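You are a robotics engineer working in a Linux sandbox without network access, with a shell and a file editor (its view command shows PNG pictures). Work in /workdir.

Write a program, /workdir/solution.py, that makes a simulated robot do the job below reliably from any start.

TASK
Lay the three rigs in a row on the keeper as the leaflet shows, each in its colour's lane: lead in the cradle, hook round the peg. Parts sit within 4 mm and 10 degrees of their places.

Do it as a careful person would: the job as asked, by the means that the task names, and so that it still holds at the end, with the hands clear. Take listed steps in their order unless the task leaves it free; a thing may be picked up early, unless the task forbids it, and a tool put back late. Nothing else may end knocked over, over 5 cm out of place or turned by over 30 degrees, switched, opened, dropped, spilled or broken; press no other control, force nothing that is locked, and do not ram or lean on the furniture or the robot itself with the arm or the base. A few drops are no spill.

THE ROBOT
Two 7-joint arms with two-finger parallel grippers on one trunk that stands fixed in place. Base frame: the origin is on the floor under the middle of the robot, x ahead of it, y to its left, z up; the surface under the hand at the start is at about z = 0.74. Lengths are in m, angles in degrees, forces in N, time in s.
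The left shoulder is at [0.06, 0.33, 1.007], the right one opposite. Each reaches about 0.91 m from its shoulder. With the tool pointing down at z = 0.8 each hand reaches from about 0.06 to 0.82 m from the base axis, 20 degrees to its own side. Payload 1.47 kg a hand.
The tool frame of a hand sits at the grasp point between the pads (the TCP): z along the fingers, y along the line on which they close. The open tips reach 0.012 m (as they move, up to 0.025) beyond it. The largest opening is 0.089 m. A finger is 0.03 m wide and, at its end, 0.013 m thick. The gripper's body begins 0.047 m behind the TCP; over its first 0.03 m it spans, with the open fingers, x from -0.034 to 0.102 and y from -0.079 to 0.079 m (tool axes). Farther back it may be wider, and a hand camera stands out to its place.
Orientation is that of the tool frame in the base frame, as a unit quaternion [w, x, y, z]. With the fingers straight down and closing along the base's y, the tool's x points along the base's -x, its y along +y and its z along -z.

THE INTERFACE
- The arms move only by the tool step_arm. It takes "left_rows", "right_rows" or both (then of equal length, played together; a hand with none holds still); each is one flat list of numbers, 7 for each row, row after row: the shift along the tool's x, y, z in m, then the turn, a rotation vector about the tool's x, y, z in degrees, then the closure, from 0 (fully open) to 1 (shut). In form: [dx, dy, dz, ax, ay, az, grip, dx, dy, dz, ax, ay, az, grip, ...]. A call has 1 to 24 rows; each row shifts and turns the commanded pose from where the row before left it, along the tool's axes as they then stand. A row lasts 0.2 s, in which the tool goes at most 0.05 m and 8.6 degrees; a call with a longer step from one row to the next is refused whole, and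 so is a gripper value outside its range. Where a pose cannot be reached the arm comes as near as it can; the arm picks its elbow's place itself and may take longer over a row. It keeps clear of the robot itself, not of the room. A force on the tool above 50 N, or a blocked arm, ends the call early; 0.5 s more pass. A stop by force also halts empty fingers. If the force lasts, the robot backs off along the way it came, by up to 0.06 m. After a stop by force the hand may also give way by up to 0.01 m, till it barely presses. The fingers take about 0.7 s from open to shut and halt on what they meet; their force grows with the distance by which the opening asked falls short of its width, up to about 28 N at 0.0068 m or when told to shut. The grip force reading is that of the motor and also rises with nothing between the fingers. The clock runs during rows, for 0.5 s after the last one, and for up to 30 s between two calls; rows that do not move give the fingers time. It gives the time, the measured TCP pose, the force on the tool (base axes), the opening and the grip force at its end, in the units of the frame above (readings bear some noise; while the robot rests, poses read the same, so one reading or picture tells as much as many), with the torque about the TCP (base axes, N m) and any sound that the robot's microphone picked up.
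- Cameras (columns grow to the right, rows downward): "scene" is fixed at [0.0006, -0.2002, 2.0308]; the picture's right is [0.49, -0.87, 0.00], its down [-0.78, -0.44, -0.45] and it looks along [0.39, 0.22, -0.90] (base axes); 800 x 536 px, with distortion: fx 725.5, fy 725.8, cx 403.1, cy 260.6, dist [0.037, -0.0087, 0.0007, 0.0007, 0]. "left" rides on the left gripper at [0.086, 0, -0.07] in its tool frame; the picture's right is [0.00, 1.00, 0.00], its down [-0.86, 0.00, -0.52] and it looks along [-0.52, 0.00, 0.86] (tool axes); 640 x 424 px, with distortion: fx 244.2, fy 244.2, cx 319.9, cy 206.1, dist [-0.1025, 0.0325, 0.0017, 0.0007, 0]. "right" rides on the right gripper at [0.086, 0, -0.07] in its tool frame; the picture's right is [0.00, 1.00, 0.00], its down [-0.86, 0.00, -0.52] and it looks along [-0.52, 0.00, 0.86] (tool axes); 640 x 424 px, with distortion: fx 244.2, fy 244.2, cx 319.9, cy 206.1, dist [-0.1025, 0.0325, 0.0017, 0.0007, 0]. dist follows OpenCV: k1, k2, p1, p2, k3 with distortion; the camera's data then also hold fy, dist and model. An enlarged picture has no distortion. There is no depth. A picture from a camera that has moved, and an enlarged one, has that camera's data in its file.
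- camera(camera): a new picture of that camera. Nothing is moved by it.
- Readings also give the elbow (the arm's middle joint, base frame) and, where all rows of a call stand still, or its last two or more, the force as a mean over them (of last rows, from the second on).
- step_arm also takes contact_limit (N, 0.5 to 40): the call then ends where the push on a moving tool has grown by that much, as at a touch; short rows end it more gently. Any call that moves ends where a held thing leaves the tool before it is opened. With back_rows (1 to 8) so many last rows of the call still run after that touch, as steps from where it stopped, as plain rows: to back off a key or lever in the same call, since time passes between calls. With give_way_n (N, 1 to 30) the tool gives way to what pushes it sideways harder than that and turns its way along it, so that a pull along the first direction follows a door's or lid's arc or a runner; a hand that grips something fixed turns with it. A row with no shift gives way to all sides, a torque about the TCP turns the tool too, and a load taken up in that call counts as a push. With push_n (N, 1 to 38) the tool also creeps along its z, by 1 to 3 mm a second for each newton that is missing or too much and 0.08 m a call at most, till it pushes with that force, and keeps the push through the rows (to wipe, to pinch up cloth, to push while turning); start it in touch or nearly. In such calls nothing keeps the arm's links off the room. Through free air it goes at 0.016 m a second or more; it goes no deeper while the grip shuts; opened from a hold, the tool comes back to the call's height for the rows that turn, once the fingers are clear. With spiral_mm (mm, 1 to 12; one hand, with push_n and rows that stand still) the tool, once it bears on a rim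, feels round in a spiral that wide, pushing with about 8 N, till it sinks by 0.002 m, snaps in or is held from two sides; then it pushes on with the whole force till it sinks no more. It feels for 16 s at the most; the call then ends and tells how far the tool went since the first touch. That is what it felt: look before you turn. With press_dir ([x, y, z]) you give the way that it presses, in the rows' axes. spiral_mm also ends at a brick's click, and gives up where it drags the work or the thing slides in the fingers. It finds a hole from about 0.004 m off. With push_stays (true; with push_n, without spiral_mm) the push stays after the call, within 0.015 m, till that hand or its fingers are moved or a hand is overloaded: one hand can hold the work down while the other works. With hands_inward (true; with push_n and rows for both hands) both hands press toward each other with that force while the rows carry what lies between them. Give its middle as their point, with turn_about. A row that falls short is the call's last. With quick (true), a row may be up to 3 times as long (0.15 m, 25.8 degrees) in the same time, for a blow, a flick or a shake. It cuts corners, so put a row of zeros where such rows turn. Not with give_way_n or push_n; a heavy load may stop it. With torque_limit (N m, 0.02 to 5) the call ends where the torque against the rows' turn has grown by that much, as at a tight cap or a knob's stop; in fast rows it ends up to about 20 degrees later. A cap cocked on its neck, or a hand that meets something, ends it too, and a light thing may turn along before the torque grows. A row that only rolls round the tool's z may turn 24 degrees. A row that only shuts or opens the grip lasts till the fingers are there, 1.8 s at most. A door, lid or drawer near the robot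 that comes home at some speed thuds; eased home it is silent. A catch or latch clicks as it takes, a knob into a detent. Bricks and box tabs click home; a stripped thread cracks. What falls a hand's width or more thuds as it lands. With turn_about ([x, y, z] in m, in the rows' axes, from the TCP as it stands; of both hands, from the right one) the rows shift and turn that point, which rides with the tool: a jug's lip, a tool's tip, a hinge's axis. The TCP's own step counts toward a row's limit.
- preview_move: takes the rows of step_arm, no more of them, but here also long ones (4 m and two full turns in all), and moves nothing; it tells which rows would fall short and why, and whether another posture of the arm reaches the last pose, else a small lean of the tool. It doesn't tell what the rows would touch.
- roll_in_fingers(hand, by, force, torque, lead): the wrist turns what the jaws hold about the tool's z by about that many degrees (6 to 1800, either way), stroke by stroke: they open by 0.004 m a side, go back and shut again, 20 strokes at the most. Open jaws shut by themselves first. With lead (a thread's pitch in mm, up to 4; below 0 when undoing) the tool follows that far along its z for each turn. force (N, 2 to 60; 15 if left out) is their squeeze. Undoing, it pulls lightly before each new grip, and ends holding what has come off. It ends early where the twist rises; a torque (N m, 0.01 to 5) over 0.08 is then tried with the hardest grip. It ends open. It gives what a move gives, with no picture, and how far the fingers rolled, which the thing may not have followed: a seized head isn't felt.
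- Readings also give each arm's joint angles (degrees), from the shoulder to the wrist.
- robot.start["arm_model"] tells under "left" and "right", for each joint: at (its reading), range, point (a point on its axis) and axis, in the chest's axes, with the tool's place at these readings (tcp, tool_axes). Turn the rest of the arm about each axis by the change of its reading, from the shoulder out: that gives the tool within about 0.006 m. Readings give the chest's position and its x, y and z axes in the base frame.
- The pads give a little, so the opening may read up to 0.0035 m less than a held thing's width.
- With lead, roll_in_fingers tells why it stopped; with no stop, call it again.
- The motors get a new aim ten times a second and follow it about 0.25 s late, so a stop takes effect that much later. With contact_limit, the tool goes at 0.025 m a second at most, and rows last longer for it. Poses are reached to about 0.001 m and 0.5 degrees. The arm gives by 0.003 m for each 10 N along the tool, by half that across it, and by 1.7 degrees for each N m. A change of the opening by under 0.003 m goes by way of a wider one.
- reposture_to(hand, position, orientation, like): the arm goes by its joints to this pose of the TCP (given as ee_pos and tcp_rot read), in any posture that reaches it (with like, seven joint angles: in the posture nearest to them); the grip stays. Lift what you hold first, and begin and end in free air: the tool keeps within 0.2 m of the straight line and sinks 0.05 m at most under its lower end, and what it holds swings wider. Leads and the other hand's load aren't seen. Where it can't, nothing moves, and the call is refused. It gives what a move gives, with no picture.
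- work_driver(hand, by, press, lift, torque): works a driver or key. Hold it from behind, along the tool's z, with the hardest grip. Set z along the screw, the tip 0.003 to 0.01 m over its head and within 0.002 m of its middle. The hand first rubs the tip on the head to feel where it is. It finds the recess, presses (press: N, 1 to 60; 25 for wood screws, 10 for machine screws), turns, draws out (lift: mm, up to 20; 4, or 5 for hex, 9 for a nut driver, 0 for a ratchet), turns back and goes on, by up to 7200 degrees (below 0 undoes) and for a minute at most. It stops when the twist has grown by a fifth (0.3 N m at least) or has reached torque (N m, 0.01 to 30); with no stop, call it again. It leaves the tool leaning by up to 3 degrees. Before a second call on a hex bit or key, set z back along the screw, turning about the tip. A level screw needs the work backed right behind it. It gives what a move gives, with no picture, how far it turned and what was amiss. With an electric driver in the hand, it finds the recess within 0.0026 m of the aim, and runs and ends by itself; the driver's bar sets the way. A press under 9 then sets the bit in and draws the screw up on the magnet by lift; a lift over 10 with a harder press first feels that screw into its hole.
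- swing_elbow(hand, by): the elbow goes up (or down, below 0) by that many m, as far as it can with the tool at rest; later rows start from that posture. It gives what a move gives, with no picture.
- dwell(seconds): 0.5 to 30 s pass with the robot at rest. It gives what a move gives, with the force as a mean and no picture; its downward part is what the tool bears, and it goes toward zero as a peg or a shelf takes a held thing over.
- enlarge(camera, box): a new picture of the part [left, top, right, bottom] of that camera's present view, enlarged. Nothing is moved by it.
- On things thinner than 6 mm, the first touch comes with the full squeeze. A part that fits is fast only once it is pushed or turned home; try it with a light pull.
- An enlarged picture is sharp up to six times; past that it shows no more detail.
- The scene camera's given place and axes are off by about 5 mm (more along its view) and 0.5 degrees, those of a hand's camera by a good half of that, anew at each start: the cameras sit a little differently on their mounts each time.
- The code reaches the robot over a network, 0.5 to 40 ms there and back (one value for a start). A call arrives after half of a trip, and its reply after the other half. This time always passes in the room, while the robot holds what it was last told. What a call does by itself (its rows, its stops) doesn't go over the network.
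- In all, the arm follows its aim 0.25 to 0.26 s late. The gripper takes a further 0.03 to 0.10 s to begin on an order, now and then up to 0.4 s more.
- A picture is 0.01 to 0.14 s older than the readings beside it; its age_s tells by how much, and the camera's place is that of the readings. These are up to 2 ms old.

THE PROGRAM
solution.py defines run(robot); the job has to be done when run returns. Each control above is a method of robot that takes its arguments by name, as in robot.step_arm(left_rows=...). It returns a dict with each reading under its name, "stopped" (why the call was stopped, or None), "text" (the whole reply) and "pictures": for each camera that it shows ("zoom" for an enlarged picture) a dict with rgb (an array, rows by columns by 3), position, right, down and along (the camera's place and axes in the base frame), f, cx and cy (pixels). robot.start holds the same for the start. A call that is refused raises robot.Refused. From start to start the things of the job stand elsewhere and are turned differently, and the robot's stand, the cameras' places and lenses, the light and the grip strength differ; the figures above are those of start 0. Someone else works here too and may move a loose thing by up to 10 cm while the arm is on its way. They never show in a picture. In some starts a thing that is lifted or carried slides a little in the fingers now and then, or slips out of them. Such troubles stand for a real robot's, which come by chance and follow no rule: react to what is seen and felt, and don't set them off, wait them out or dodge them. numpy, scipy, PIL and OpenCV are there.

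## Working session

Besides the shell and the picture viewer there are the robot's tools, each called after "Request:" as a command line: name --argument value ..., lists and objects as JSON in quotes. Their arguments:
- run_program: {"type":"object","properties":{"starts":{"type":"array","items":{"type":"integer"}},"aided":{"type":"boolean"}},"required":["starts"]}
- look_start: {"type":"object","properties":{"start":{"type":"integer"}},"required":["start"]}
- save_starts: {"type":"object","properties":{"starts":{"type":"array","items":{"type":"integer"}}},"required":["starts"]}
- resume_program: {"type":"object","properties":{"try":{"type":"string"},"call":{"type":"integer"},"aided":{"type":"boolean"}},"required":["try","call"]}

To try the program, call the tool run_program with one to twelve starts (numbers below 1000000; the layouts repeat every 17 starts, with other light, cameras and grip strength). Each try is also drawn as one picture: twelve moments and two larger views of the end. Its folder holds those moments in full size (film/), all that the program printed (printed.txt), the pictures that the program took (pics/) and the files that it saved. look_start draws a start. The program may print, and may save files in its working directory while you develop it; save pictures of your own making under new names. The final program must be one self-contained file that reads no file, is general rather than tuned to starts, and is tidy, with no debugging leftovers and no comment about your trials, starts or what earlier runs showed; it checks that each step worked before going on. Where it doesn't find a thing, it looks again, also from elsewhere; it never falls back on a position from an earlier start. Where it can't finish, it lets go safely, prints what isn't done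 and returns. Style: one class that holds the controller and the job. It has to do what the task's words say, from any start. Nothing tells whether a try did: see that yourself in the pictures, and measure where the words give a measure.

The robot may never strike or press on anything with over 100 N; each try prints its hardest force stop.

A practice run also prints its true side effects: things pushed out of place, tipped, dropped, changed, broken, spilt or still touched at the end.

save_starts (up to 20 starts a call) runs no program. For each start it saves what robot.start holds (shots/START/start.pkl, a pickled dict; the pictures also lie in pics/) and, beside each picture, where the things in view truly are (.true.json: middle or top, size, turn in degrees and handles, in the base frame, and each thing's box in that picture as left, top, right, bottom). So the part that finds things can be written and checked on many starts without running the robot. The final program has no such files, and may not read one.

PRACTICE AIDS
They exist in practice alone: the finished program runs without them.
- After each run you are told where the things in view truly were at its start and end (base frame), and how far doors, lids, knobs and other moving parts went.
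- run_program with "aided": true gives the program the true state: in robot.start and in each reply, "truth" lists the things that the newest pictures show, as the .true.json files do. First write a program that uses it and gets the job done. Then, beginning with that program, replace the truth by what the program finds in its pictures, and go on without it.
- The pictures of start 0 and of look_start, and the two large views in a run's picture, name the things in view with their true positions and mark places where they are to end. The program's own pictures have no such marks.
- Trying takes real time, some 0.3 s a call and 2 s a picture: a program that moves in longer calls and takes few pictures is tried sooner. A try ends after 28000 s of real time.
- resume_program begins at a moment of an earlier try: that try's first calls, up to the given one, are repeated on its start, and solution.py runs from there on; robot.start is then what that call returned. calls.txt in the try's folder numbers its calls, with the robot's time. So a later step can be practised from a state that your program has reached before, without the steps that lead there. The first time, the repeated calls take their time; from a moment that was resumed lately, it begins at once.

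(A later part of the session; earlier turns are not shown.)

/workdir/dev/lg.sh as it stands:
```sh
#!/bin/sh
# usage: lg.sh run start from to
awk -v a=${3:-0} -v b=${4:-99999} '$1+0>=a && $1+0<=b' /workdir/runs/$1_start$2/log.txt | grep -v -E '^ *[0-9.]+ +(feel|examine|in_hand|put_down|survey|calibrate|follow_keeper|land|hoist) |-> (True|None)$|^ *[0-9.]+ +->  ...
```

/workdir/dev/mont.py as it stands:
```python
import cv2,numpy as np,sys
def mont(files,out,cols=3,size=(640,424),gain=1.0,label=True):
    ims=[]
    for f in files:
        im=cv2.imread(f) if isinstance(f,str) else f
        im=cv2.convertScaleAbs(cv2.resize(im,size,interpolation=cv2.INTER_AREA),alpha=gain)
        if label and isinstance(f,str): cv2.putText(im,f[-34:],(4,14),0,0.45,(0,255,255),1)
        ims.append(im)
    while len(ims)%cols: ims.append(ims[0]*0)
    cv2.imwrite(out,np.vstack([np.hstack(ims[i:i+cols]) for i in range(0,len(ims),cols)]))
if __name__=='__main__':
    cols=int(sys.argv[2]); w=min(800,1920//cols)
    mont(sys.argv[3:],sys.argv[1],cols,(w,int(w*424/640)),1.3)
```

```bash
cd /workdir; sed -n 295,660p dev/p2_job.py
```

```text
        self.wait(hand)
        lens = self.robot.start["pictures"][hand]
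        rows, columns = lens["rgb"].shape[:2]
        x, y, z = local(self.pose(hand), point) - CAMERA
        ahead = max(-0.515 * x - 0.857 * z, 0.02)
        flat = np.array([-y, 0.515 * z - 0.857 * x]) / ahead
        flat *= 1 + lens["dist"][0] * min(flat @ flat, 1.5)
        size = np.clip(lens["f"] * half / ahead, rows / 12, rows / 2) * np.array([columns / rows, 1])
        middle = np.clip(flat * lens["f"] + [lens["cx"], lens["cy"]], size, [columns, rows] - size)
        box = np.r_[middle - size, middle + size].round().astype(int).tolist()
        picture = self.robot.enlarge(camera=hand, box=box)["pictures"]["zoom"]
        view = make_view(picture, self.mount.get(hand, np.zeros(6)))
        if self.keeper is not None:
            ignore_keeper(view, self.keeper)
        return view

    def look_down(self, hand, point, half, offset, yaw=90, pitch=-15):
        """A view of a point from a camera at this offset from it."""
        pose = np.array([0, 0, 0, yaw, pitch, 0], float)
        pose[:3] = point + offset - place(pose, CAMERA)
        self.closure[hand] = 0.0
        self.approach(hand, pose)
        return self.look(hand, point, half)

    def find_keeper(self):
        """Search for the keeper, and measure it along with the right camera's mount."""
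        for x, y in ((0.45, -0.28), (0.45, -0.10), (0.35, -0.28), (0.55, -0.20), (0.45, 0.10)):
            keeper = spot_keeper(self.look_down("right", np.array([x, y, KEEPER_TOP]), 0.24, (0, 0.11, 0.44)))
            if keeper is not None:
                if self.keeper is None:
                    self.wall, self.leaflet = keeper[1] - WALL_GAP, keeper[0] + LEAFLET_GAP
                self.keeper = keeper
                return self.calibrate("right")
        raise RuntimeError("the keeper was not found")

    def calibrate(self, hand):
        """Find the error of a hand camera's mount, and the keeper's exact pose, from the stripes."""
        stations = {"right": (((0, 0.03, 0.34), 90, -26), ((0, 0.11, 0.21), 90, -3), ((0.05, 0, 0.30), 0, -21),
                              ((0, -0.11, 0.21), -90, -3), ((0, -0.02, 0.27), -90, -26)),
                    "left": (((-0.08, 0.22, 0.30), 110, 3), ((-0.04, 0.24, 0.36), 70, 0))}[hand]
        views = []
        for _ in range(2):
            views += [self.look_down(hand, self.keeper[:3], 0.10, *station) for station in stations]
            free = ("mount", "keeper") if hand == "right" else ("mount",)
            mount, keeper, misfit = fit_keeper(views, np.zeros(6), self.keeper, free)
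            if misfit < 0.0008:
                self.mount[hand], self.keeper = mount, keeper
                return
        raise RuntimeError("the keeper's stripes could not be measured")

    def follow_keeper(self, view):
        """Take up the keeper's new place if it has been moved; False if it is not in this view from above."""
        _, keeper, misfit = fit_keeper([view], self.mount["right"], self.keeper, ("keeper",))
        moved = relative(self.keeper, keeper)
        if misfit < 0.0006 and np.linalg.norm(moved[:2]) + 0.0025 * abs(moved[3]) > 0.003:
            self.keeper = keeper
        return misfit < 0.0006

    def survey(self, colour):
        """Search for the parts of a rig whose place is not known, first round the one that is."""
        self.use("right")
        self.views = []
        spots = place(self.keeper, [[x, y, 0] for y in (0.41, 0.14, 0.55, 0.28, 0.02) for x in (-0.06, 0.06)])
        for known in self.at[colour].values():
            spots = spots[np.argsort(np.linalg.norm(spots - known[:3], axis=1))[:6]]
        for spot in spots:
            self.views.append(self.look_down("right", spot, 0.25, (0, 0.02, 0.46)))
            found = match_parts(self.views, colour, self.at[colour])
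            if len(found) == 2:
                break
        self.at[colour] = found
        # On its own stripe a part shows only from close by.
        for kind, y in product(BODY, (-0.055, 0, 0.055)):
            if kind not in found and OTHER[kind] in self.seated[colour]:
                found[kind] = compose(self.keeper, np.array([LANES[colour], y, RADIUS[kind], 90, 0, 0]))
                self.examine("right", colour, kind)

    def grip_yaw(self, pose):
        """The hand's yaw for a part: with the camera at its front, if there is room for it."""
        return pose[3] if self.camera_is_clear(pose) else pose[3] + 180

    def examine(self, hand, colour, kind):
        """Measure a lying part from close by and stay above it; None if it is not there."""
        pose = self.at[colour].pop(kind)
        for _ in range(2):
            yaw, views = self.grip_yaw(pose), []
            stance, asides = np.r_[pose[:3], yaw, 0, 0], (0.045 if np.sin(np.radians(yaw)) > 0 else -0.045, 0)
            off_stripe = np.abs(local(self.keeper, pose[:3])[:2] - [LANES[colour], 0]) - STRIPE
            if kind == "lead" and off_stripe.max() < 0.006:
                # Seen at a slant, it stands out from its stripe.
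                stance[3], asides = self.keeper[3] + 90, (0.09, -0.09)
            for aside in asides:
                self.approach(hand, compose(stance, np.array([-0.025, aside, 0.06, 0, 0, 0])))
                views.append(self.look(hand, place(pose, BEND / 3 * (kind == "hook")), 0.065))
            fit, sure = measure_part(views, colour, kind, pose)
            if sure:
                self.at[colour][kind] = fit.pose
                self.fouled = is_fouled(views[-1], kind, fit.pose)
                return fit.pose
            if fit is None or fit.wire < 0.4:
                break
            pose = np.r_[fit.pose[:2], pose[2], fit.pose[3:]]
        return None

    def in_hand(self, hand, colour, kind, held):
        """Where the held part now sits in the hand's frame; the fingers keep it straight and in their middle."""
        pose = compose(self.pose(hand), held)
        view = self.look(hand, place(pose, BEND / 2 * (kind == "hook")), 0.036)
        for loose in (1, 3):
            fit = fit_part([view], colour, kind, pose, np.array([0.003, 0.003, 0.001, 5, 5, 8]) * loose)
            if fit.misfit < 0.0008 and fit.wire > 0.45:
                return np.where([1, 0, 1, 0, 1, 1], relative(self.pose(hand), fit.pose), held)
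            pose = fit.pose
        return held

    def eye_roll(self, pose):
        """How far a lead right before the right hand's camera is rolled from having its eye upright."""
        return ring_roll(self.look("right", place(pose, RING.mean(0)), 0.01), pose)

    # ------------------------------------------------------------ handling

    def feel(self, hand):
        """Press a little on what a finger stands on; returns the level direction away from it."""
        pose = self.pose(hand)
        self.follow(hand, [pose - 0.0025 * UP])
        self.wait(hand, 3)
        force, torque = (np.array(self.state[hand + key]) @ axes(pose) for key in ("_contact_force", "_ft_torque"))
        self.follow(hand, [pose])
        return unit(axes(pose) @ [torque[1] + TIP * force[0], TIP * force[1] - torque[0], 0] * [1, 1, 0])

    def pick(self, hand, colour, kind, pose, bite):
        """Pinch a part with the tips bite below its axis, or as deep as they get.

        Returns the part's pose in the hand, or None, and the way out from what kept a finger up, or None.
        A part that cannot be pinched for that is drawn out that way.
        """
        yaw = self.grip_yaw(pose)
        along = np.sign(np.cos(np.radians(yaw - pose[3])))
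        roll = 7 if kind == "hook" else np.clip(pose[5], -10, 10)
        grip = np.r_[pose[:3], yaw, along * np.clip(pose[4], -12, 12) / 2, along * roll]
        grip = compose(self.leaned(hand, grip)[0], -bite * UP)
        self.closure[hand] = 1 - (DIAMETER[kind] + (0.009, 0.015)[self.misses % 2]) / FULL_OPENING
        self.turn_to(hand, yaw)
        reached, way_out = -np.inf, None
        if self.glide(hand, compose(grip, 0.02 * UP), speed=0.12):
            reached = bite - self.lower(hand, grip)
            way_out = self.feel(hand) if reached < bite / 5 else None
        if reached > (-0.003 if kind == "hook" else 0):
            if reached < bite - 0.001:
                self.follow(hand, [self.pose(hand) + 0.0006 * UP])
            self.set_opening(hand, 0)
            self.wait(hand)
        if self.holds(hand, kind):
            self.misses = 0
            held = relative(self.pose(hand), pose)
            return np.r_[held[0], 0, held[2], 0 if along > 0 else 180, held[4:]], way_out
        self.release(hand, kind)
        if way_out is None:
            self.misses += 1
        else:
            self.at[colour][kind] = self.drag(hand, kind, pose, way_out)
        return None, None

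    def release(self, hand, kind):
        if self.closure[hand] == 1:
            self.set_opening(hand, max(DIAMETER[kind], self.state[hand + "_width"]) + 0.007)
        self.wait(hand, 1)
        self.glide(hand, compose(self.pose(hand), 0.045 * UP), speed=0.08)
        self.closure[hand] = 0.0

    def lift_and_turn(self, hand, yaw):
        """Lift the held part and turn it; for a wide turn, so high that its braid hangs below the fingers."""
        height = 0.04 if np.ptp(self.sweep(hand, yaw)) < 100 else 0.13
        self.rise(hand, PART_LEVEL + height - self.pose(hand)[2], speed=0.06)
        self.turn_to(hand, yaw)

    def shift(self, hand, colour, kind, held, spot):
        """Move the held part a little way, and lay it at a level pose."""
        self.lift_and_turn(hand, spot[3] - held[3])
        self.glide(hand, np.r_[spot[:2], spot[2] + 0.04, self.pose(hand)[3:]], speed=0.1)
        self.put_down(hand, colour, kind, held, spot)

    def rub(self, hand, kind, pose, stroke, yaw):
        """Bear on a lying part's top with the shut finger tips, and draw them along by a stroke."""
        start = self.leaned(hand, np.r_[pose[:3] - stroke / 4 + [0, 0, RADIUS[kind]], yaw, 0, 0])[0]
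        self.closure[hand] = 1.0
        self.turn_to(hand, yaw)
        if self.glide(hand, start + 0.016 * UP, speed=0.06) and self.lower(hand, start - 0.004 * UP) < 0.010:
            shares = np.linspace(0, 1, 8 + int(np.linalg.norm(stroke) / 0.005))
            self.follow(hand, self.pose(hand) + np.outer(shares, np.r_[stroke, 0, 0, 0]), push_n=3.5)
        self.rise(hand, 0.045, speed=0.08)
        self.closure[hand] = 0.0

    def drag(self, hand, kind, pose, way):
        """Draw a lying part a little way along, but not to the table's edge; returns its likely pose."""
        stroke = 0.03 * way
        stroke[0] = max(stroke[0], min(self.keeper[0] - EDGE_GAP - pose[0], 0))
        self.rub(hand, kind, pose, stroke, self.grip_yaw(pose))
        return pose + np.r_[0.7 * stroke, 0, 0, 0]

    def tease(self, hand, colour, point):
        """Take a heap apart in which no part can be made out, by an end that sticks out.

        That end is laid down at a tilt, so a lead that stands upright falls over.
        """
        point = np.r_[point[:2], PART_LEVEL]
        end = loose_end(self.look_down(hand, point, 0.065, (0, 0, 0.2)), colour, point)
        if end is not None:
            held, _ = self.pick(hand, colour, "lead", end, 0.011)
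            if held is not None:
                self.shift(hand, colour, "lead", held + [0, 0, 0, 0, 0, 30], end + [0, 0.07, 0, 0, 0, 0])
            self.at[colour] = {kind: self.at[colour][kind] for kind in self.seated[colour]}

    def roll_over(self, hand, pose):
        """Roll a hook's bead under the finger tips toward its proper side; returns its new pose."""
        turn = min((RESTING_ROLL - pose[5]) % 360, 125)
        stroke = -2 * RADIUS["hook"] * np.radians(turn + 10) * axes(np.r_[pose[:4], 0, 0])[:, 1]
        yaw = min(pose[3] + 90, pose[3] - 90, key=lambda yaw: abs(wrap(yaw - self.heading(hand, pose)))
                  + 180 * (not self.camera_is_clear(np.r_[pose[:3], yaw, 0, 0])))
        self.rub(hand, "hook", np.r_[place(pose, [-0.002, 0, 0]), pose[3:]], stroke, yaw)
        return np.r_[pose[:3] + stroke / 2, pose[3], 0, pose[5] + turn]

    def put_down(self, hand, colour, kind, held, spot):
        """Lay the held part at a level pose; a hook is tilted toward its resting roll."""
        resting = 0.0
        if kind == "hook":
            resting = 180 - RESTING_ROLL if abs(wrap(held[5] - RESTING_ROLL)) > 105 else RESTING_ROLL
        along = np.cos(np.radians(held[3]))
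        tilt = along * np.array([np.clip(-held[4], -15, 15), np.clip(wrap(resting - held[5]), -30, 30)])
        target = np.r_[spot[:3], spot[3] - held[3], tilt]
        target = compose(self.leaned(hand, target)[0], np.r_[-held[:3], 0, 0, 0])
        fingers = place(target, [[x, y, 0] for x in (-0.015, 0.015) for y in (-0.026, 0.026)])
        part = place(compose(target, held), OUTLINE[kind])
        target[2] += spot[2] - RADIUS[kind] - min(fingers[:, 2].min(), part[:, 2].min())
        self.glide(hand, target + 0.02 * UP, speed=0.1)
        if self.holds(hand, kind):
            self.lower(hand, target - 0.012 * UP)
            self.rise(hand, 0.001)
        self.at[colour].pop(kind, None)
        if self.holds(hand, kind):
            self.at[colour][kind] = compose(self.pose(hand), held)
        self.release(hand, kind)

    def move_eye(self, hand, kind, held, yaw, legs, **options):
        """Move the held part's eye along legs of point, speed and ease; False if it is lost or stopped."""
        eye = place(held, EYE[kind])
        for point, speed, ease in legs:
            target = self.leaned(hand, compose(np.r_[point, yaw, 0, 0], np.r_[-eye, 0, 0, 0]))[0]
            self.mind_elbow(hand, target)
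            if not (self.holds(hand, kind) and self.glide(hand, target, speed, ease, eye, **options)):
                return False
        return self.holds(hand, kind)

    def hoist(self, hand, colour, kind, held, yaw, goal):
        """Lift a rig by the held part till the other one hangs free, and carry it to above a point.

        Moves with the rig hanging are eased over one period of its swing, so that it does not swing.
        """
        start = place(compose(self.pose(hand), held), EYE[kind])
        below = self.at[colour].get(OTHER[kind], start)[:3].copy()
        out = below[:2] - self.shoulder(hand)[:2]
        below[:2] -= unit(out) * max(np.linalg.norm(out) - 0.64, 0)
        below[0] = max(below[0], self.keeper[0] - EDGE_GAP + 0.04)
        below[1] = max(below[1], self.turning_line(hand, yaw) + abs(EYE[kind][0]))
        self.at[colour], self.seated[colour] = {}, set()
        if not self.move_eye(hand, kind, held, self.pose(hand)[3],
                             [(start + [0, 0, 0.04], 0.05, 2), (below + [0, 0, 0.17], 0.12, 2)]):
            return False
        turned = compose(np.r_[below + [0, 0, 0.17], yaw, 0, 0], np.r_[-place(held, EYE[kind]), 0, 0, 0])
        high = KEEPER_TOP + HANG[kind] + 0.05
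        route = [(np.r_[below[:2], high], 0.05, 5)]
        if below[1] > goal[1] + 0.35:
            route += [(np.r_[goal[0], goal[1] + 0.3, high], 0.2, 5)]
        return (self.travel(hand, turned, self.swivel_for(hand, [turned]))
                and self.move_eye(hand, kind, held, yaw, route + [(np.r_[goal[:2], high], 0.2, 5)]))

    def land(self, hand, colour, kind, held, landing, way):
        """Lay the hanging part down on a point so that it falls the given way."""
        route = [(landing - 0.008 * way + [0, 0, HANG[kind] + 0.008], 0.06, 5)]
        route += [(landing + run * way + [0, 0, height], 0.06, 2) for run, height in TOPPLE[kind]]
        if not self.move_eye(hand, kind, held, self.pose(hand)[3], route):
            return False
        heading = np.degrees(np.arctan2(way[1], way[0])) + 180 * (kind == "lead")
        self.at[colour][OTHER[kind]] = np.r_[landing + 0.032 * way + [0, 0, 0.008], heading, 0, 0]
        self.topples[colour] += kind == "hook"
        return True

    def lay_down(self, hand, colour, kind, held, spot):
        """Lay a part down from on high; moving ahead as it sinks, a hook trails its braid clear of itself."""
        self.turn_to(hand, spot[3] - held[3])
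        if self.move_eye(hand, kind, held, spot[3] - held[3], [(place(spot, EYE[kind] + TRAIL[kind]), 0.08, 2)]):
            self.put_down(hand, colour, kind, held, spot)
            return kind in self.at[colour]
        return self.abandon(hand, kind)

    def abandon(self, hand, kind):
        """Set down whatever the hand still holds, right below it."""
        if self.holds(hand, kind):
            pose = self.pose(hand)
            self.glide(hand, np.r_[pose[:2], min(pose[2], PART_LEVEL + 0.04), pose[3:]], speed=0.08)
            self.lower(hand, np.r_[pose[:2], PART_LEVEL - 0.015, pose[3:]], speed=0.02)
        self.release(hand, kind)
        return False

    # ------------------------------------------------------------ the job

    def seat_of(self, colour, kind):
        return compose(self.keeper, SEAT[kind] + [LANES[colour], 0, 0, 0, 0, 0])

    def stage_of(self, colour, kind):
        """Where a part waits. A hook on the table is drawn along by its lead, which straightens the braid."""
        near = kind == "hook" and (colour == "red" or "lead" in self.seated[colour])
        return compose(self.keeper, NEAR_STAGE[colour] if near else STAGE[kind])

    def tether(self, colour):
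        """From the eye of a seated lead to that of its hook."""
        return place(self.at[colour]["hook"], EYE["hook"]) - place(self.seat_of(colour, "lead"), EYE["lead"])

    def hand_for(self, pose):
        """The right hand if it reaches, else the one that has to lean less."""
        leans = {hand: self.leaned(hand, np.r_[pose[:3], 0, 0, 0])[1] for hand in ("right", "left")}
        return "right" if leans["right"] <= 4 else min(leans, key=leans.get)

    def free_layout(self, hand, kind):
        """The landing, the way of falling and the held part's pose at the clearest place within reach."""
        clutter = clutter_map(self.views[:2], self.keeper)
        best, least = None, np.inf
        for x in np.arange(-0.08, 0.081, 0.02):
            for y in np.arange(0.23, 0.55, 0.02):
                for way in COMPASS[::4]:
                    ends = np.array([[x, y], [x, y] - 0.19 * way])
                    spot, landing = place(self.keeper, np.c_[ends, [-0.003, -0.003]])
                    far = max(np.linalg.norm((point - self.shoulder(each))[:2]) for point in (spot, landing)
                              for each in {hand, "right"})
                    if abs(ends[1, 0]) > 0.10 or ends[1, 1] < 0.21:
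                        continue
                    cost = clutter(ends) + 20 * max(far - 0.64, 0)
                    if cost < least:
                        best, least = (landing, spot), cost
        landing, spot = best
        x, y, _ = (landing - spot) * np.sign(EYE[kind][0])
        return landing, unit(spot - landing), np.r_[spot + [0, 0, RADIUS[kind]], np.degrees(np.arctan2(y, x)), 0, 0]

    def keeper_layout(self, colour, kind, held, hanging):
        """The landing, the way of falling and the held part's pose for laying a rig out by the keeper.

        A lead keeps its spin as it hangs, so it lies with its eye upright if it falls along the plane
        in which that eye stood when it was lifted.
        """
        heading = -90
        if kind == "hook":
            heading = np.clip(105 + wrap(2 * (hanging[3] + hanging[5] - self.keeper[3] - 105)) / 2, 70, 150)
        way = axes(np.array([0, 0, 0, self.keeper[3] + heading, 0, 0]))[:, 0]
        # A hook held back to front hangs its rig beyond the hand, which needs room by the wall.
        landing = LANDING[OTHER[kind]] + [0, 0.04 * (kind == "hook" and held[3] != 0), 0]
        return place(self.keeper, landing) - 0.03 * way, way, self.stage_of(colour, kind)

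    def fetch(self, colour, kind, aside=False):
        """Bring a rig by one part to the keeper, or aside, where the left hand leaves it for the right."""
        hand = self.hand_for(self.at[colour][kind])
        self.use(hand)
        rough, pose = self.at[colour][kind], self.examine(hand, colour, kind)
        if pose is None or self.misses > 2:
            self.misses += 1
            if self.misses > 1:
                self.tease(hand, colour, rough)
```

```bash
cd /workdir; ls runs/035_start112 | grep -v '^v' ; for s in 112 115; do echo == $s; grep -n -i -E "force|stop" runs/035_start$s/calls.txt | head -20; cat runs/035_start$s/printed.txt; done; head -5 runs/035_start112/calls.txt
```

```text
calls.txt
film
film.png
log.txt
pics
printed.txt
solution.py
== 112
t 1106.8 pics 131 {'red': ['hook', 'lead'], 'yellow': ['hook', 'lead'], 'blue': ['hook', 'lead']}
== 115
t 853.0 pics 99 {'red': ['hook', 'lead'], 'yellow': ['hook', 'lead'], 'blue': ['hook', 'lead']}
1 3.0 s reposture_to
2 5.3 s reposture_to
3 6.2 s step_arm
4 6.3 s enlarge
5 8.1 s step_arm
```

```bash
cd /workdir; sed -n 278,296p dev/p2_job.py; for s in 112 115; do echo == $s; grep -E "follow|reposture" runs/035_start$s/log.txt | grep -v follow_keeper | cut -c1-220; done
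```

```text
    def park(self, hand):
        """Take a hand out of the other one's way."""
        rest = np.array([0.30, 0.52, 1.055] if hand == "left" else [0.50, self.wall + 0.15, 1.20])
        if np.linalg.norm(self.pose(hand)[:3] - rest) > 0.02:
            self.approach(hand, np.r_[rest, 0, 0, 0])

    def use(self, hand):
        """Make room for this hand, and see that its camera is calibrated."""
        self.park("left" if hand == "right" else "right")
        if hand not in self.mount:
            self.calibrate(hand)

    # ------------------------------------------------------------ looking

    def look(self, hand, point, half):
        """An enlarged view that reaches about half metres round a point."""
        self.wait(hand)
        lens = self.robot.start["pictures"][hand]
== 112
  51.0    follow right the force on the tool  [0.4185 -0.0045 0.7515 135.3 0.4 6.9] off [ 1.1  1.3 10.5] F [-1.2, -0.3, -0.2] w 0.0229 J3 2.6 cr 0.000
  59.8      follow right the force on the tool  [0.4203 0.0016 0.7528 135.4 -0.0 0.3] off [-0.3 -0.   3.8] F [0.2, 0.1, 0.7] w 0.0 J3 3.7 cr 0.000
  74.8    follow right the force on the tool  [0.4110 -0.0125 0.7509 133.8 3.4 7.0] off [ 0.6  1.2 10.9] F [0.2, 0.1, 0.7] w 0.0226 J3 4.1 cr 0.000
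  82.3      follow right the force on the tool  [0.4169 -0.0073 0.7687 133.7 -0.3 -0.2] off [ 0.6  0.7 20.7] F [-0.3, 0.8, 1.8] w 0.0 J3 6.2 cr 0.000
 101.5    follow right the force on the tool  [0.4116 -0.0137 0.7513 135.4 -0.1 6.7] off [ 1.4  0.3 10.6] F [0.5, -0.2, 0.2] w 0.0222 J3 7.5 cr 0.000
 110.3      follow right the force on the tool  [0.4168 -0.0100 0.7531 135.3 0.2 0.2] off [-0.6  0.2  4.5] F [-0.1, 0.7, 0.1] w 0.0 J3 8.0 cr 0.000
 125.2    follow right the force on the tool  [0.3965 -0.0176 0.7424 128.0 0.2 7.2] off [ 0.5 -0.9  0.2] F [0.4, 0.2, 0.0] w 0.0227 J3 9.0 cr 0.000
 166.7    follow right the force on the tool  [0.5305 -0.2510 0.7681 79.9 -0.3 -21.9] off [ 0.6  0.1 18.9] F [0.6, 0.6, -1.1] w 0.0136 J3 -26.3 cr 0.002
 210.5    follow right the force on the tool  [0.4472 -0.3992 0.7639 90.0 0.0 -0.2] off [-0.2 -0.3  1.4] F [-0.4, 0.6, 0.3] w 0.0183 J3 -15.9 cr 0.052
 269.4    follow right the force on the tool  [0.4466 -0.3991 0.7688 90.1 0.1 -0.2] off [ 0.5 -0.2  4.1] F [0.0, -0.6, -0.1] w 0.0 J3 -3.5 cr 0.058
 324.2    follow right the force on the tool  [0.4468 -0.3990 0.7686 90.0 -0.1 -0.1] off [ 0.8 -0.7  3.7] F [-0.8, 0.2, -0.6] w 0.0 J3 -4.8 cr 0.057
 351.4     follow right the force on the tool  [0.5216 -0.2510 0.7649 -16.4 0.0 0.0] off [-0.1 -0.7  4.3] F [1.1, -0.4, 0.1] w 0.0 J3 1.0 cr 0.025
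 373.1     follow right the force on the tool  [0.5438 -0.2564 0.7648 -16.1 -0.3 0.2] off [ 0.6 -0.1  4. ] F [0.6, 0.1, 1.2] w 0.0001 J3 2.8 cr 0.029
 412.6    follow right the force on the tool  [0.4478 -0.1758 0.7616 90.5 4.2 -5.3] off [0.5 0.1 1. ] F [0.6, -0.1, 0.7] w 0.014 J3 2.9 cr 0.005
 508.5    follow right the force on the tool  [0.6576 -0.1683 0.7423 85.3 0.6 3.8] off [-0.3 -0.1 11.5] F [0.4, 0.1, 0.4] w 0.0136 J3 -11.8 cr 0.000
 548.3    follow right the force on the tool  [0.5032 -0.3995 0.7639 90.2 -0.1 -0.2] off [ 0.9 -0.2  1.4] F [1.2, 0.4, 0.0] w 0.0184 J3 -10.4 cr 0.052
 600.4    follow right the force on the tool  [0.5032 -0.4005 0.7682 90.1 0.2 0.1] off [-0.2 -0.1  3.5] F [0.4, 0.0, 0.9] w 0.0001 J3 -14.3 cr 0.048
 650.3    follow right the force on the tool  [0.5039 -0.1765 0.7614 89.8 3.8 -7.1] off [0.3 0.3 0.9] F [1.2, 0.0, 0.4] w 0.0138 J3 -6.3 cr 0.000
 713.9    follow left the force on the tool  [0.6611 0.2709 0.7510 -59.1 -4.1 6.9] off [-0.3  0.2  8.3] F [-0.1, -0.4, 0.2] w 0.0227 J3 -0.2 cr 0.000
 718.8    follow left None [0.6535 0.2705 0.7928 -59.1 -4.2 7.0] off [-1.6 -0.5 -2.8] F [-0.4, -0.3, 0.0] w 0.0227 J3 0.0 cr 0.000
 722.5      follow left the force on the tool  [0.6544 0.2683 0.7552 -58.9 -0.1 0.1] off [0.5 0.7 4.5] F [-0.2, 0.2, 0.2] w 0.0 J3 0.8 cr 0.000
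 725.8      follow left None [0.6805 0.2812 0.7515 -58.9 -0.1 0.1] off [-1.1  0.3 -3.7] F [-0.3, 0.3, 0.2] w 0.0 J3 0.7 cr 0.000
 738.0    follow left the force on the tool  [0.6676 0.2757 0.7500 -71.3 -6.2 6.9] off [-1.   1.4  8.4] F [-0.1, 0.4, 0.2] w 0.0223 J3 5.5 cr 0.000
 746.8      follow left the force on the tool  [0.6661 0.2674 0.7550 -71.0 -0.1 0.1] off [0.  0.  5.5] F [0.6, -0.4, 0.6] w 0.0 J3 4.1 cr 0.000
 750.1      follow left the force on the tool  [0.6712 0.2939 0.7528 -71.0 0.0 0.0] off [-2.1 -2.6 -2.2] F [-0.6, 0.3, 0.5] w 0.0 J3 3.9 cr 0.000
 761.2    follow left the force on the tool  [0.6738 0.2845 0.7431 -70.5 1.2 7.0] off [0.5 0.2 3.1] F [-0.1, 0.7, 0.5] w 0.0232 J3 1.8 cr 0.000
 797.6    follow left None [0.4626 0.1310 0.7810 124.3 -1.6 -25.6] off [0.1 0.3 1. ] F [0.5, 0.0, -0.1] w 0.0134 J3 -63.4 cr 0.000
 800.1    follow left the force on the tool  [0.4624 0.1305 0.7617 124.5 -1.2 -25.4] off [-0.1 -0.3 13.8] F [-0.1, -0.1, -0.1] w 0.0134 J3 -63.6 cr 0.000
 801.2    follow left None [0.4628 0.1298 0.7631 124.5 -1.1 -25.4] off [ 0.4 -0.6  0.4] F [0.1, 0.3, -0.2] w 0.0134 J3 -64.8 cr 0.000
 804.4    follow left None [0.4477 0.1192 0.8025 122.0 -1.3 -24.9] off [ 0.2  1.  -1.2] F [0.3, 0.6, -0.1] w 0.0203 J3 -79.3 cr 0.000
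 805.6   reposture left None [0.4471 0.1192 0.8019 122.1 -1.3 -25.0] off [-0.6 -0.  -0.7] F [-0.7, 0.2, 0.6] w 0.0203 J3 -75.7 cr 0.000
 806.4   reposture left None [0.4471 0.1193 0.8019 122.0 -1.4 -25.0] off [-0.5  0.1 -0.6] F [0.3, -0.2, 0.4] w 0.0203 J3 -75.7 cr 0.000
 807.2   reposture left None [0.4473 0.1196 0.8020 122.0 -1.4 -25.0] off [-0.3  0.4 -0.5] F [0.6, 0.7, 0.6] w 0.0203 J3 -76.6 cr 0.000
 808.8   follow left None [0.4477 0.1189 0.8852 121.9 -1.0 -24.9] off [ 0.1 -0.3  1.2] F [0.6, 0.2, 0.6] w 0.0884 J3 -103.6 cr 0.000
 829.6    follow right the force on the tool  [0.4614 0.1441 0.7517 149.1 -1.2 6.9] off [ 0.4 -0.   1.7] F [-0.4, 0.3, 0.8] w 0.0221 J3 7.4 cr 0.000
 872.3    follow right the force on the tool  [0.6582 -0.1688 0.7467 84.9 0.9 12.5] off [ 0.5 -0.7 13.4] F [0.9, -0.1, -0.4] w 0.0137 J3 -8.4 cr 0.000
 914.5    follow right the force on the tool  [0.5572 -0.3992 0.7642 90.2 -0.2 -0.0] off [-0.1  0.2  1.7] F [0.4, 0.5, -0.6] w 0.0183 J3 -15.6 cr 0.040
 939.8     follow right the force on the tool  [0.6481 -0.1784 0.7532 -179.5 -0.0 0.1] off [ 0.6 -0.7  4.4] F [0.4, 0.9, 1.0] w 0.0 J3 4.3 cr 0.000
 960.3     follow right the force on the tool  [0.6617 -0.1774 0.7527 164.5 0.0 0.0] off [0.5 0.2 3.3] F [-0.6, -0.1, 0.4] w 0.0 J3 2.4 cr 0.000
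1002.4    follow right the force on the tool  [0.5565 -0.1775 0.7645 90.2 4.1 -3.2] off [ 0.5 -0.2  4. ] F [1.4, 0.3, 1.4] w 0.0129 J3 -3.3 cr 0.000
1016.4      follow right the force on the tool  [0.5578 -0.1757 0.7653 90.0 -0.3 0.2] off [0.3 0.4 3.5] F [-0.2, -0.8, 0.6] w 0.0 J3 0.2 cr 0.000
== 115
   6.3  reposture right None [0.4965 -0.2843 1.0362 -44.9 -7.5 -0.0] off [ 0.2 -0.4  0.3] F [-0.4, 0.0, -0.3] w 0.0888 J3 59.5 cr 0.000
 112.8    follow left the force on the tool  [0.5430 -0.0279 0.7552 -44.8 -1.3 22.3] off [-0.6 -0.1  8. ] F [0.5, 0.5, 1.0] w 0.0141 J3 -2.6 cr 0.000
 180.0    follow right the force on the tool  [0.5283 -0.2494 0.7559 80.0 -1.2 7.1] off [ 0.2 -0.4 12.5] F [0.0, -0.5, 0.0] w 0.0139 J3 -13.5 cr 0.004
 224.0    follow right the force on the tool  [0.4487 -0.3996 0.7641 89.7 -0.0 -0.2] off [ 0.6 -0.5  1.2] F [0.2, 0.0, -0.3] w 0.0183 J3 -12.2 cr 0.060
 231.1     follow right None [0.4168 -0.3680 0.8207 90.2 -0.2 0.2] off [-1.2  0.3  0.8] F [-0.2, -0.3, -0.2] w 0.0889 J3 -10.2 cr 0.062
 277.1    follow right None [0.4470 -0.4004 0.7848 90.1 0.3 -0.2] off [-0.3 -1.6 -0.1] F [-0.1, -0.3, 1.0] w 0.0 J3 -3.1 cr 0.062
 279.7    follow right the force on the tool  [0.4477 -0.3977 0.7673 90.1 0.1 0.2] off [0.5 1.1 2.4] F [-0.4, 0.5, 0.1] w 0.0 J3 -2.8 cr 0.064
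 281.9    follow right None [0.4475 -0.3974 0.7671 90.1 0.2 0.0] off [ 0.4 -0.1 -0.2] F [0.7, -1.3, 4.8] w 0.0 J3 -2.8 cr 0.064
 416.9    follow right the force on the tool  [0.6564 -0.1661 0.7455 84.9 -1.0 20.8] off [-0.4  0.3  8.2] F [-0.4, -0.3, 0.6] w 0.0136 J3 -6.1 cr 0.000
 421.0    follow right None [0.6670 -0.1681 0.7762 84.9 -1.0 20.7] off [ -6.   -0.5 -12.8] F [0.3, -0.4, -0.1] w 0.0202 J3 -5.3 cr 0.000
 461.0    follow right the force on the tool  [0.5041 -0.3995 0.7641 89.8 -0.3 -0.2] off [ 1.  -0.3  1.2] F [0.4, -0.3, 0.7] w 0.0185 J3 -12.5 cr 0.056
 510.9    follow right the force on the tool  [0.5043 -0.1753 0.7660 90.0 5.4 -5.7] off [0.3 0.2 5.1] F [0.1, 0.3, -0.3] w 0.0137 J3 -5.1 cr 0.000
 526.4      follow right the force on the tool  [0.5022 -0.1762 0.7650 89.8 0.0 0.0] off [-0.3 -0.5  3. ] F [-1.0, 0.6, 1.1] w 0.0 J3 -2.1 cr 0.001
 574.8    follow right the force on the tool  [0.7250 -0.0513 0.7432 -133.5 4.8 -5.1] off [ 0.3 -0.8  2.9] F [-0.2, 0.0, 0.3] w 0.023 J3 2.9 cr 0.000
 626.7    follow right the force on the tool  [0.6578 -0.1674 0.7438 -94.8 2.7 -11.4] off [-0.7 -0.7  9.9] F [-0.1, -0.7, 0.4] w 0.0136 J3 -7.1 cr 0.000
 671.2    follow right the force on the tool  [0.5579 -0.3971 0.7640 90.3 -0.2 0.1] off [-0.2 -0.1  1.1] F [0.3, -0.3, -0.3] w 0.0184 J3 -21.3 cr 0.034
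 696.7     follow right the force on the tool  [0.6481 -0.1769 0.7529 -179.7 0.0 0.0] off [-1.  -0.3  4.3] F [-0.2, 0.1, 0.7] w 0.0002 J3 -5.9 cr 0.000
 698.9     follow right the force on the tool  [0.6646 -0.1762 0.7530 -179.5 0.0 0.0] off [-16.5  -0.7   0.1] F [-0.2, -0.3, 1.6] w 0.0002 J3 -5.6 cr 0.000
 718.1     follow right the force on the tool  [0.6529 -0.1764 0.7527 -32.9 -0.1 -0.1] off [-0.  -0.2  3.4] F [0.7, 0.2, 0.6] w 0.0 J3 -12.3 cr 0.000
 757.2    follow right the force on the tool  [0.5575 -0.1758 0.7659 90.2 6.3 -5.9] off [0.9 0.1 5. ] F [1.2, -0.9, -0.2] w 0.0135 J3 2.1 cr 0.000
 771.1      follow right the force on the tool  [0.5580 -0.1757 0.7648 90.2 -0.1 -0.1] off [ 0.5 -0.1  2.6] F [0.3, 0.7, 1.9] w 0.0 J3 6.2 cr 0.011
```

```bash
cd /workdir; W=200 dev/lg.sh 035 112 705 765; echo; W=200 dev/lg.sh 035 115 680 730; cat dev/v.py
```

```text
709 fit [91, 92] blue hook [.6607 .2707 .7477 301.0 -8.4 1.0] m0.24 w1.00 TRUE [.6575 .2711 0.75 ] -59 t9
709 pick left blue hook [.6607 .2707 .7477 301.0 -8.4 1.0] .005
713 follow left touch [.6611 .2709 .7510 -59.1 -4.1 6.9] off [-0.3 0.2 8.3] F [-0.1, -0.4, 0.2] w .0227 J3 -0.2 cr .000
718 follow left None [.6535 .2705 .7928 -59.1 -4.2 7.0] off [-1.6 -0.5 -2.8] F [-0.4, -0.3, 0.0] w .0227 J3 0.0 cr .000
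718 drag left hook [.6607 .2707 .7477 301.0 -8.4 1.0] [.907 .421 0. ]
718 rub left hook [.6607 .2707 .7477 301.0 -8.4 1.0] [.0272 .0126 0. ] 30.9750293041434
722 follow left touch [.6544 .2683 .7552 -58.9 -0.1 0.1] off [0.5 0.7 4.5] F [-0.2, 0.2, 0.2] w 0.0 J3 0.8 cr .000
725 follow left None [.6805 .2812 .7515 -58.9 -0.1 0.1] off [-1.1 0.3 -3.7] F [-0.3, 0.3, 0.2] w 0.0 J3 0.7 cr .000
727 -> None None
727 -> False
727 fetch blue hook
732 fit [93, 94] blue hook [.6682 .2751 .7460 316.7 -12.5 48.4] m1.04 w0.28 TRUE [.6646 .275 .759 ] -69 t97
732 fit [93, 94] blue hook [.6679 .2746 .7465 289.0 -12.7 -116.6] m0.31 w0.60 TRUE [.6646 .275 .759 ] -69 t97
732 fit [93, 94] blue hook [.6678 .2747 .7452 294.3 9.8 -9.2] m0.39 w0.42 TRUE [.6646 .275 .759 ] -69 t97
732 pick left blue hook [.6679 .2746 .7465 289.0 -12.7 -116.6] .005
738 follow left touch [.6676 .2757 .7500 -71.3 -6.2 6.9] off [-1. 1.4 8.4] F [-0.1, 0.4, 0.2] w .0223 J3 5.5 cr .000
742 drag left hook [.6679 .2746 .7465 289.0 -12.7 -116.6] [ .2376 .9714 -0. ]
742 rub left hook [.6679 .2746 .7465 289.0 -12.7 -116.6] [ .0071 .0291 -0. ] 288.95300885371194
746 follow left touch [.6661 .2674 .7550 -71.0 -0.1 0.1] off [0. 0. 5.5] F [0.6, -0.4, 0.6] w 0.0 J3 4.1 cr .000
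750 follow left touch [.6712 .2939 .7528 -71.0 0.0 0.0] off [-2.1 -2.6 -2.2] F [-0.6, 0.3, 0.5] w 0.0 J3 3.9 cr .000
751 -> None None
751 -> False
751 fetch blue hook
756 fit [95, 96] blue hook [.6727 .2836 .7474 290.8 -18.7 -114.8] m0.44 w0.37 TRUE [.6706 .2846 .749 ] -71 t165
756 fit [95, 96] blue hook [.6728 .2840 .7450 289.5 2.5 -161.8] m0.17 w0.95 TRUE [.6706 .2846 .749 ] -71 t165
756 pick left blue hook [.6728 .2840 .7450 289.5 2.5 -161.8] .005
761 follow left touch [.6738 .2845 .7431 -70.5 1.2 7.0] off [0.5 0.2 3.1] F [-0.1, 0.7, 0.5] w .0232 J3 1.8 cr .000
764 -> [-.0001 .0000 .0014 0.0 1.4 -168.9] None
764 layout free left hook way 135 [ .597 -.004 .749] [.4621 .1302 .7555 135.0 0.0 0.0]

689 fit [75, 76] blue hook [.6573 -.1742 .7458 92.5 -4.8 160.3] m0.26 w0.86 TRUE [ .6569 -.1742 .745 ] 90 t166
689 roll_over right [.6573 -.1742 .7458 92.5 -4.8 160.3]
689 rub right hook [.6574 -.1762 .7456 92.5 -4.8 160.3] [ .033 .0014 -0. ] 182.4729667213918
696 fol touch [.6481 -.1769 .7529 -179.7 0.0 0.0] off [-1. -0.3 4.3] F [-0.2, 0.1, 0.7] w .0002 J3 -5.9 cr .000
698 fol touch [.6646 -.1762 .7530 -179.5 0.0 0.0] off [-16.5 -0.7 0.1] F [-0.2, -0.3, 1.6] w .0002 J3 -5.6 cr .000
700 -> False
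700 seat_hook blue
709 fit [77, 78] blue hook [.6608 -.1790 .7458 65.9 10.1 275.4] m0.61 w0.39 TRUE [ .6618 -.1798 .753 ] 57 t135
709 fit [77, 78] blue hook [.6610 -.1790 .7464 57.4 -1.0 -135.2] m0.11 w0.80 TRUE [ .6618 -.1798 .753 ] 57 t135
709 roll_over right [.6610 -.1790 .7464 57.4 -1.0 -135.2]
709 rub right hook [.6599 -.1807 .7463 57.4 -1.0 -135.2] [ .0278 -.0178 -0. ] -32.627471596636745
718 fol touch [.6529 -.1764 .7527 -32.9 -0.1 -0.1] off [-0. -0.2 3.4] F [0.7, 0.2, 0.6] w 0.0 J3 -12.3 cr .000
723 -> False
723 seat_hook blue
import sys,os,pickle,cv2; sys.path.insert(0,'/workdir/dev')
from mont import mont
import glob
ims=[]
for a in sys.argv[1:]:
    if '_' in a or '/' in a: d=a if '/' in a else glob.glob('/workdir/runs/'+a.replace('_','_start'))[0]; tag=a; continue
    f=f'{d}/v{int(a):03d}'
    im=cv2.imread(f+'.jpg') if os.path.exists(f+'.jpg') else pickle.load(open(f+'.pkl','rb'))[0]['rgb'][...,::-1].copy()
    cv2.putText(im,f'{tag} {a}',(6,24),0,0.8,(0,255,255),2); ims.append(im)
cols=2 if len(ims)<=4 else 3 if len(ims)<=6 else 4
w={2:640,3:520,4:440}[cols]
mont(ims,'/tmp/m.png',cols,(w,w*424//640),1.25)
```

```bash
cd /workdir; cp solution.py dev/sol_035.py; cat > solution.py <<'EOF'
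def run(robot):
    r = robot.step_arm(right_rows=[0,0,0.04,0,0,0,1]*6)
    print(r["text"][:300])
    for _ in range(3):
        r = robot.step_arm(right_rows=[0,0,0.01,0,0,0,1]*8, contact_limit=2.5)
        print(r["stopped"], r["right_ee_pos"])
        if r["stopped"]: break
    try:
        r = robot.step_arm(right_rows=[0.0025,0,0,0,0,0,1]*12, push_n=3.5, contact_limit=15)
        print(r["text"])
    except robot.Refused as e:
        print("REFUSED", e)
    r = robot.step_arm(right_rows=[0,0,-0.04,0,0,0,1]*4)
EOF
```

```text
(no output)
```

Request:
run_program --starts '[0]' --aided true

```text
start 0: the program ran to its end; ended at 9 s after 4 calls; force stops 0; side effects: none; picture: runs/036_start0/film.png
truly, at the start (base frame, m): red beaded hook middle [0.518, 0.141, 0.754], turned 152.0 degrees; red lead weight middle [0.601, 0.083, 0.757], turned 146.0 degrees; yellow beaded hook middle [0.383, 0.306, 0.745], turned 51.0 degrees; yellow lead weight middle [0.532, 0.302, 0.748], turned 0.0 degrees; blue beaded hook middle [0.408, 0.132, 0.754], turned 141.0 degrees; blue lead weight middle [0.456, 0.037, 0.757], turned 64.0 degrees; blue rig braid middle [0.45, 0.097, 0.75]; yellow rig braid middle [0.471, 0.315, 0.741]; red rig braid middle [0.557, 0.109, 0.75]; rig parts board middle [0.52, 0.075, 0.747], turned -90.0 degrees; rig keeper middle [0.51, -0.28, 0.753], turned -90.0 degrees
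truly, at the end (base frame, m): red beaded hook middle [0.517, 0.141, 0.754], turned 150.0 degrees; red lead weight middle [0.6, 0.083, 0.757], turned 146.0 degrees; yellow beaded hook middle [0.383, 0.306, 0.745], turned 51.0 degrees; yellow lead weight middle [0.532, 0.302, 0.748], turned 0.0 degrees; blue beaded hook middle [0.408, 0.133, 0.754], turned 139.0 degrees; blue lead weight middle [0.455, 0.037, 0.757], turned 64.0 degrees; blue rig braid middle [0.449, 0.097, 0.75]; rig parts board middle [0.519, 0.075, 0.747], turned -90.0 degrees; yellow rig braid middle [0.471, 0.315, 0.741]; rig keeper middle [0.51, -0.28, 0.753], turned -90.0 degrees; red rig braid middle [0.556, 0.109, 0.75]
clock: 1.8
left_ee_pos: [0.4178, 0.1993, 1.0191]
left_tcp_rot: [0.001, -0.001, 1.0, 0.0]
left_contact_force: [-0.6, 0.0, -0.2]
left_ft_torque: [0.0, 0.03, -0.03]
left_width: 0.0889
left_finger_force: 0.1
left_joint angles: [77.7, -30.0, -47.3, 126.4, -22.3, 76.0, -139.8]
left_elbow: [0.0725, 0.4501,
stopped in row 6 (right hand): the force on the tool changed by as much as was asked; the commanded pose now lies on the row's line, as far along as the tool got [0.3831, -0.0796, 0.7732]
clock: 7.3
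left_ee_pos: [0.4178, 0.1992, 1.0192]
left_tcp_rot: [0.001, -0.001, 1.0, 0.0]
left_contact_force: [0.2, 0.5, -0.8]
left_ft_torque: [0.01, -0.01, -0.01]
left_width: 0.0889
left_finger_force: 0.2
left_joint angles: [77.7, -30.0, -47.3, 126.4, -22.3, 76.0, -139.8]
left_elbow: [0.0725, 0.4501, 1.2774]
right_ee_pos: [0.3531, -0.0801, 0.7688]
right_tcp_rot: [0.0, 0.0, 1.0, -0.001]
right_contact_force: [-0.6, -0.2, 0.8]
right_ft_torque: [0.0, -0.03, -0.02]
right_width: 0.0
right_finger_force: 19.2
right_joint angles: [42.5, 7.6, -2.0, 146.6, 0.5, 25.9, -139.9]
right_elbow: [0.1279, -0.2692, 1.2874]
right joints allow a turn about the tool's z of: [360.0, -40.0]
chest position: [0.0001, -0.0, 1.007]
chest axes: [[1.0, 0.0, 0.0], [0.0, 1.0, 0.0], [0.0, 0.0, 1.0]]
```

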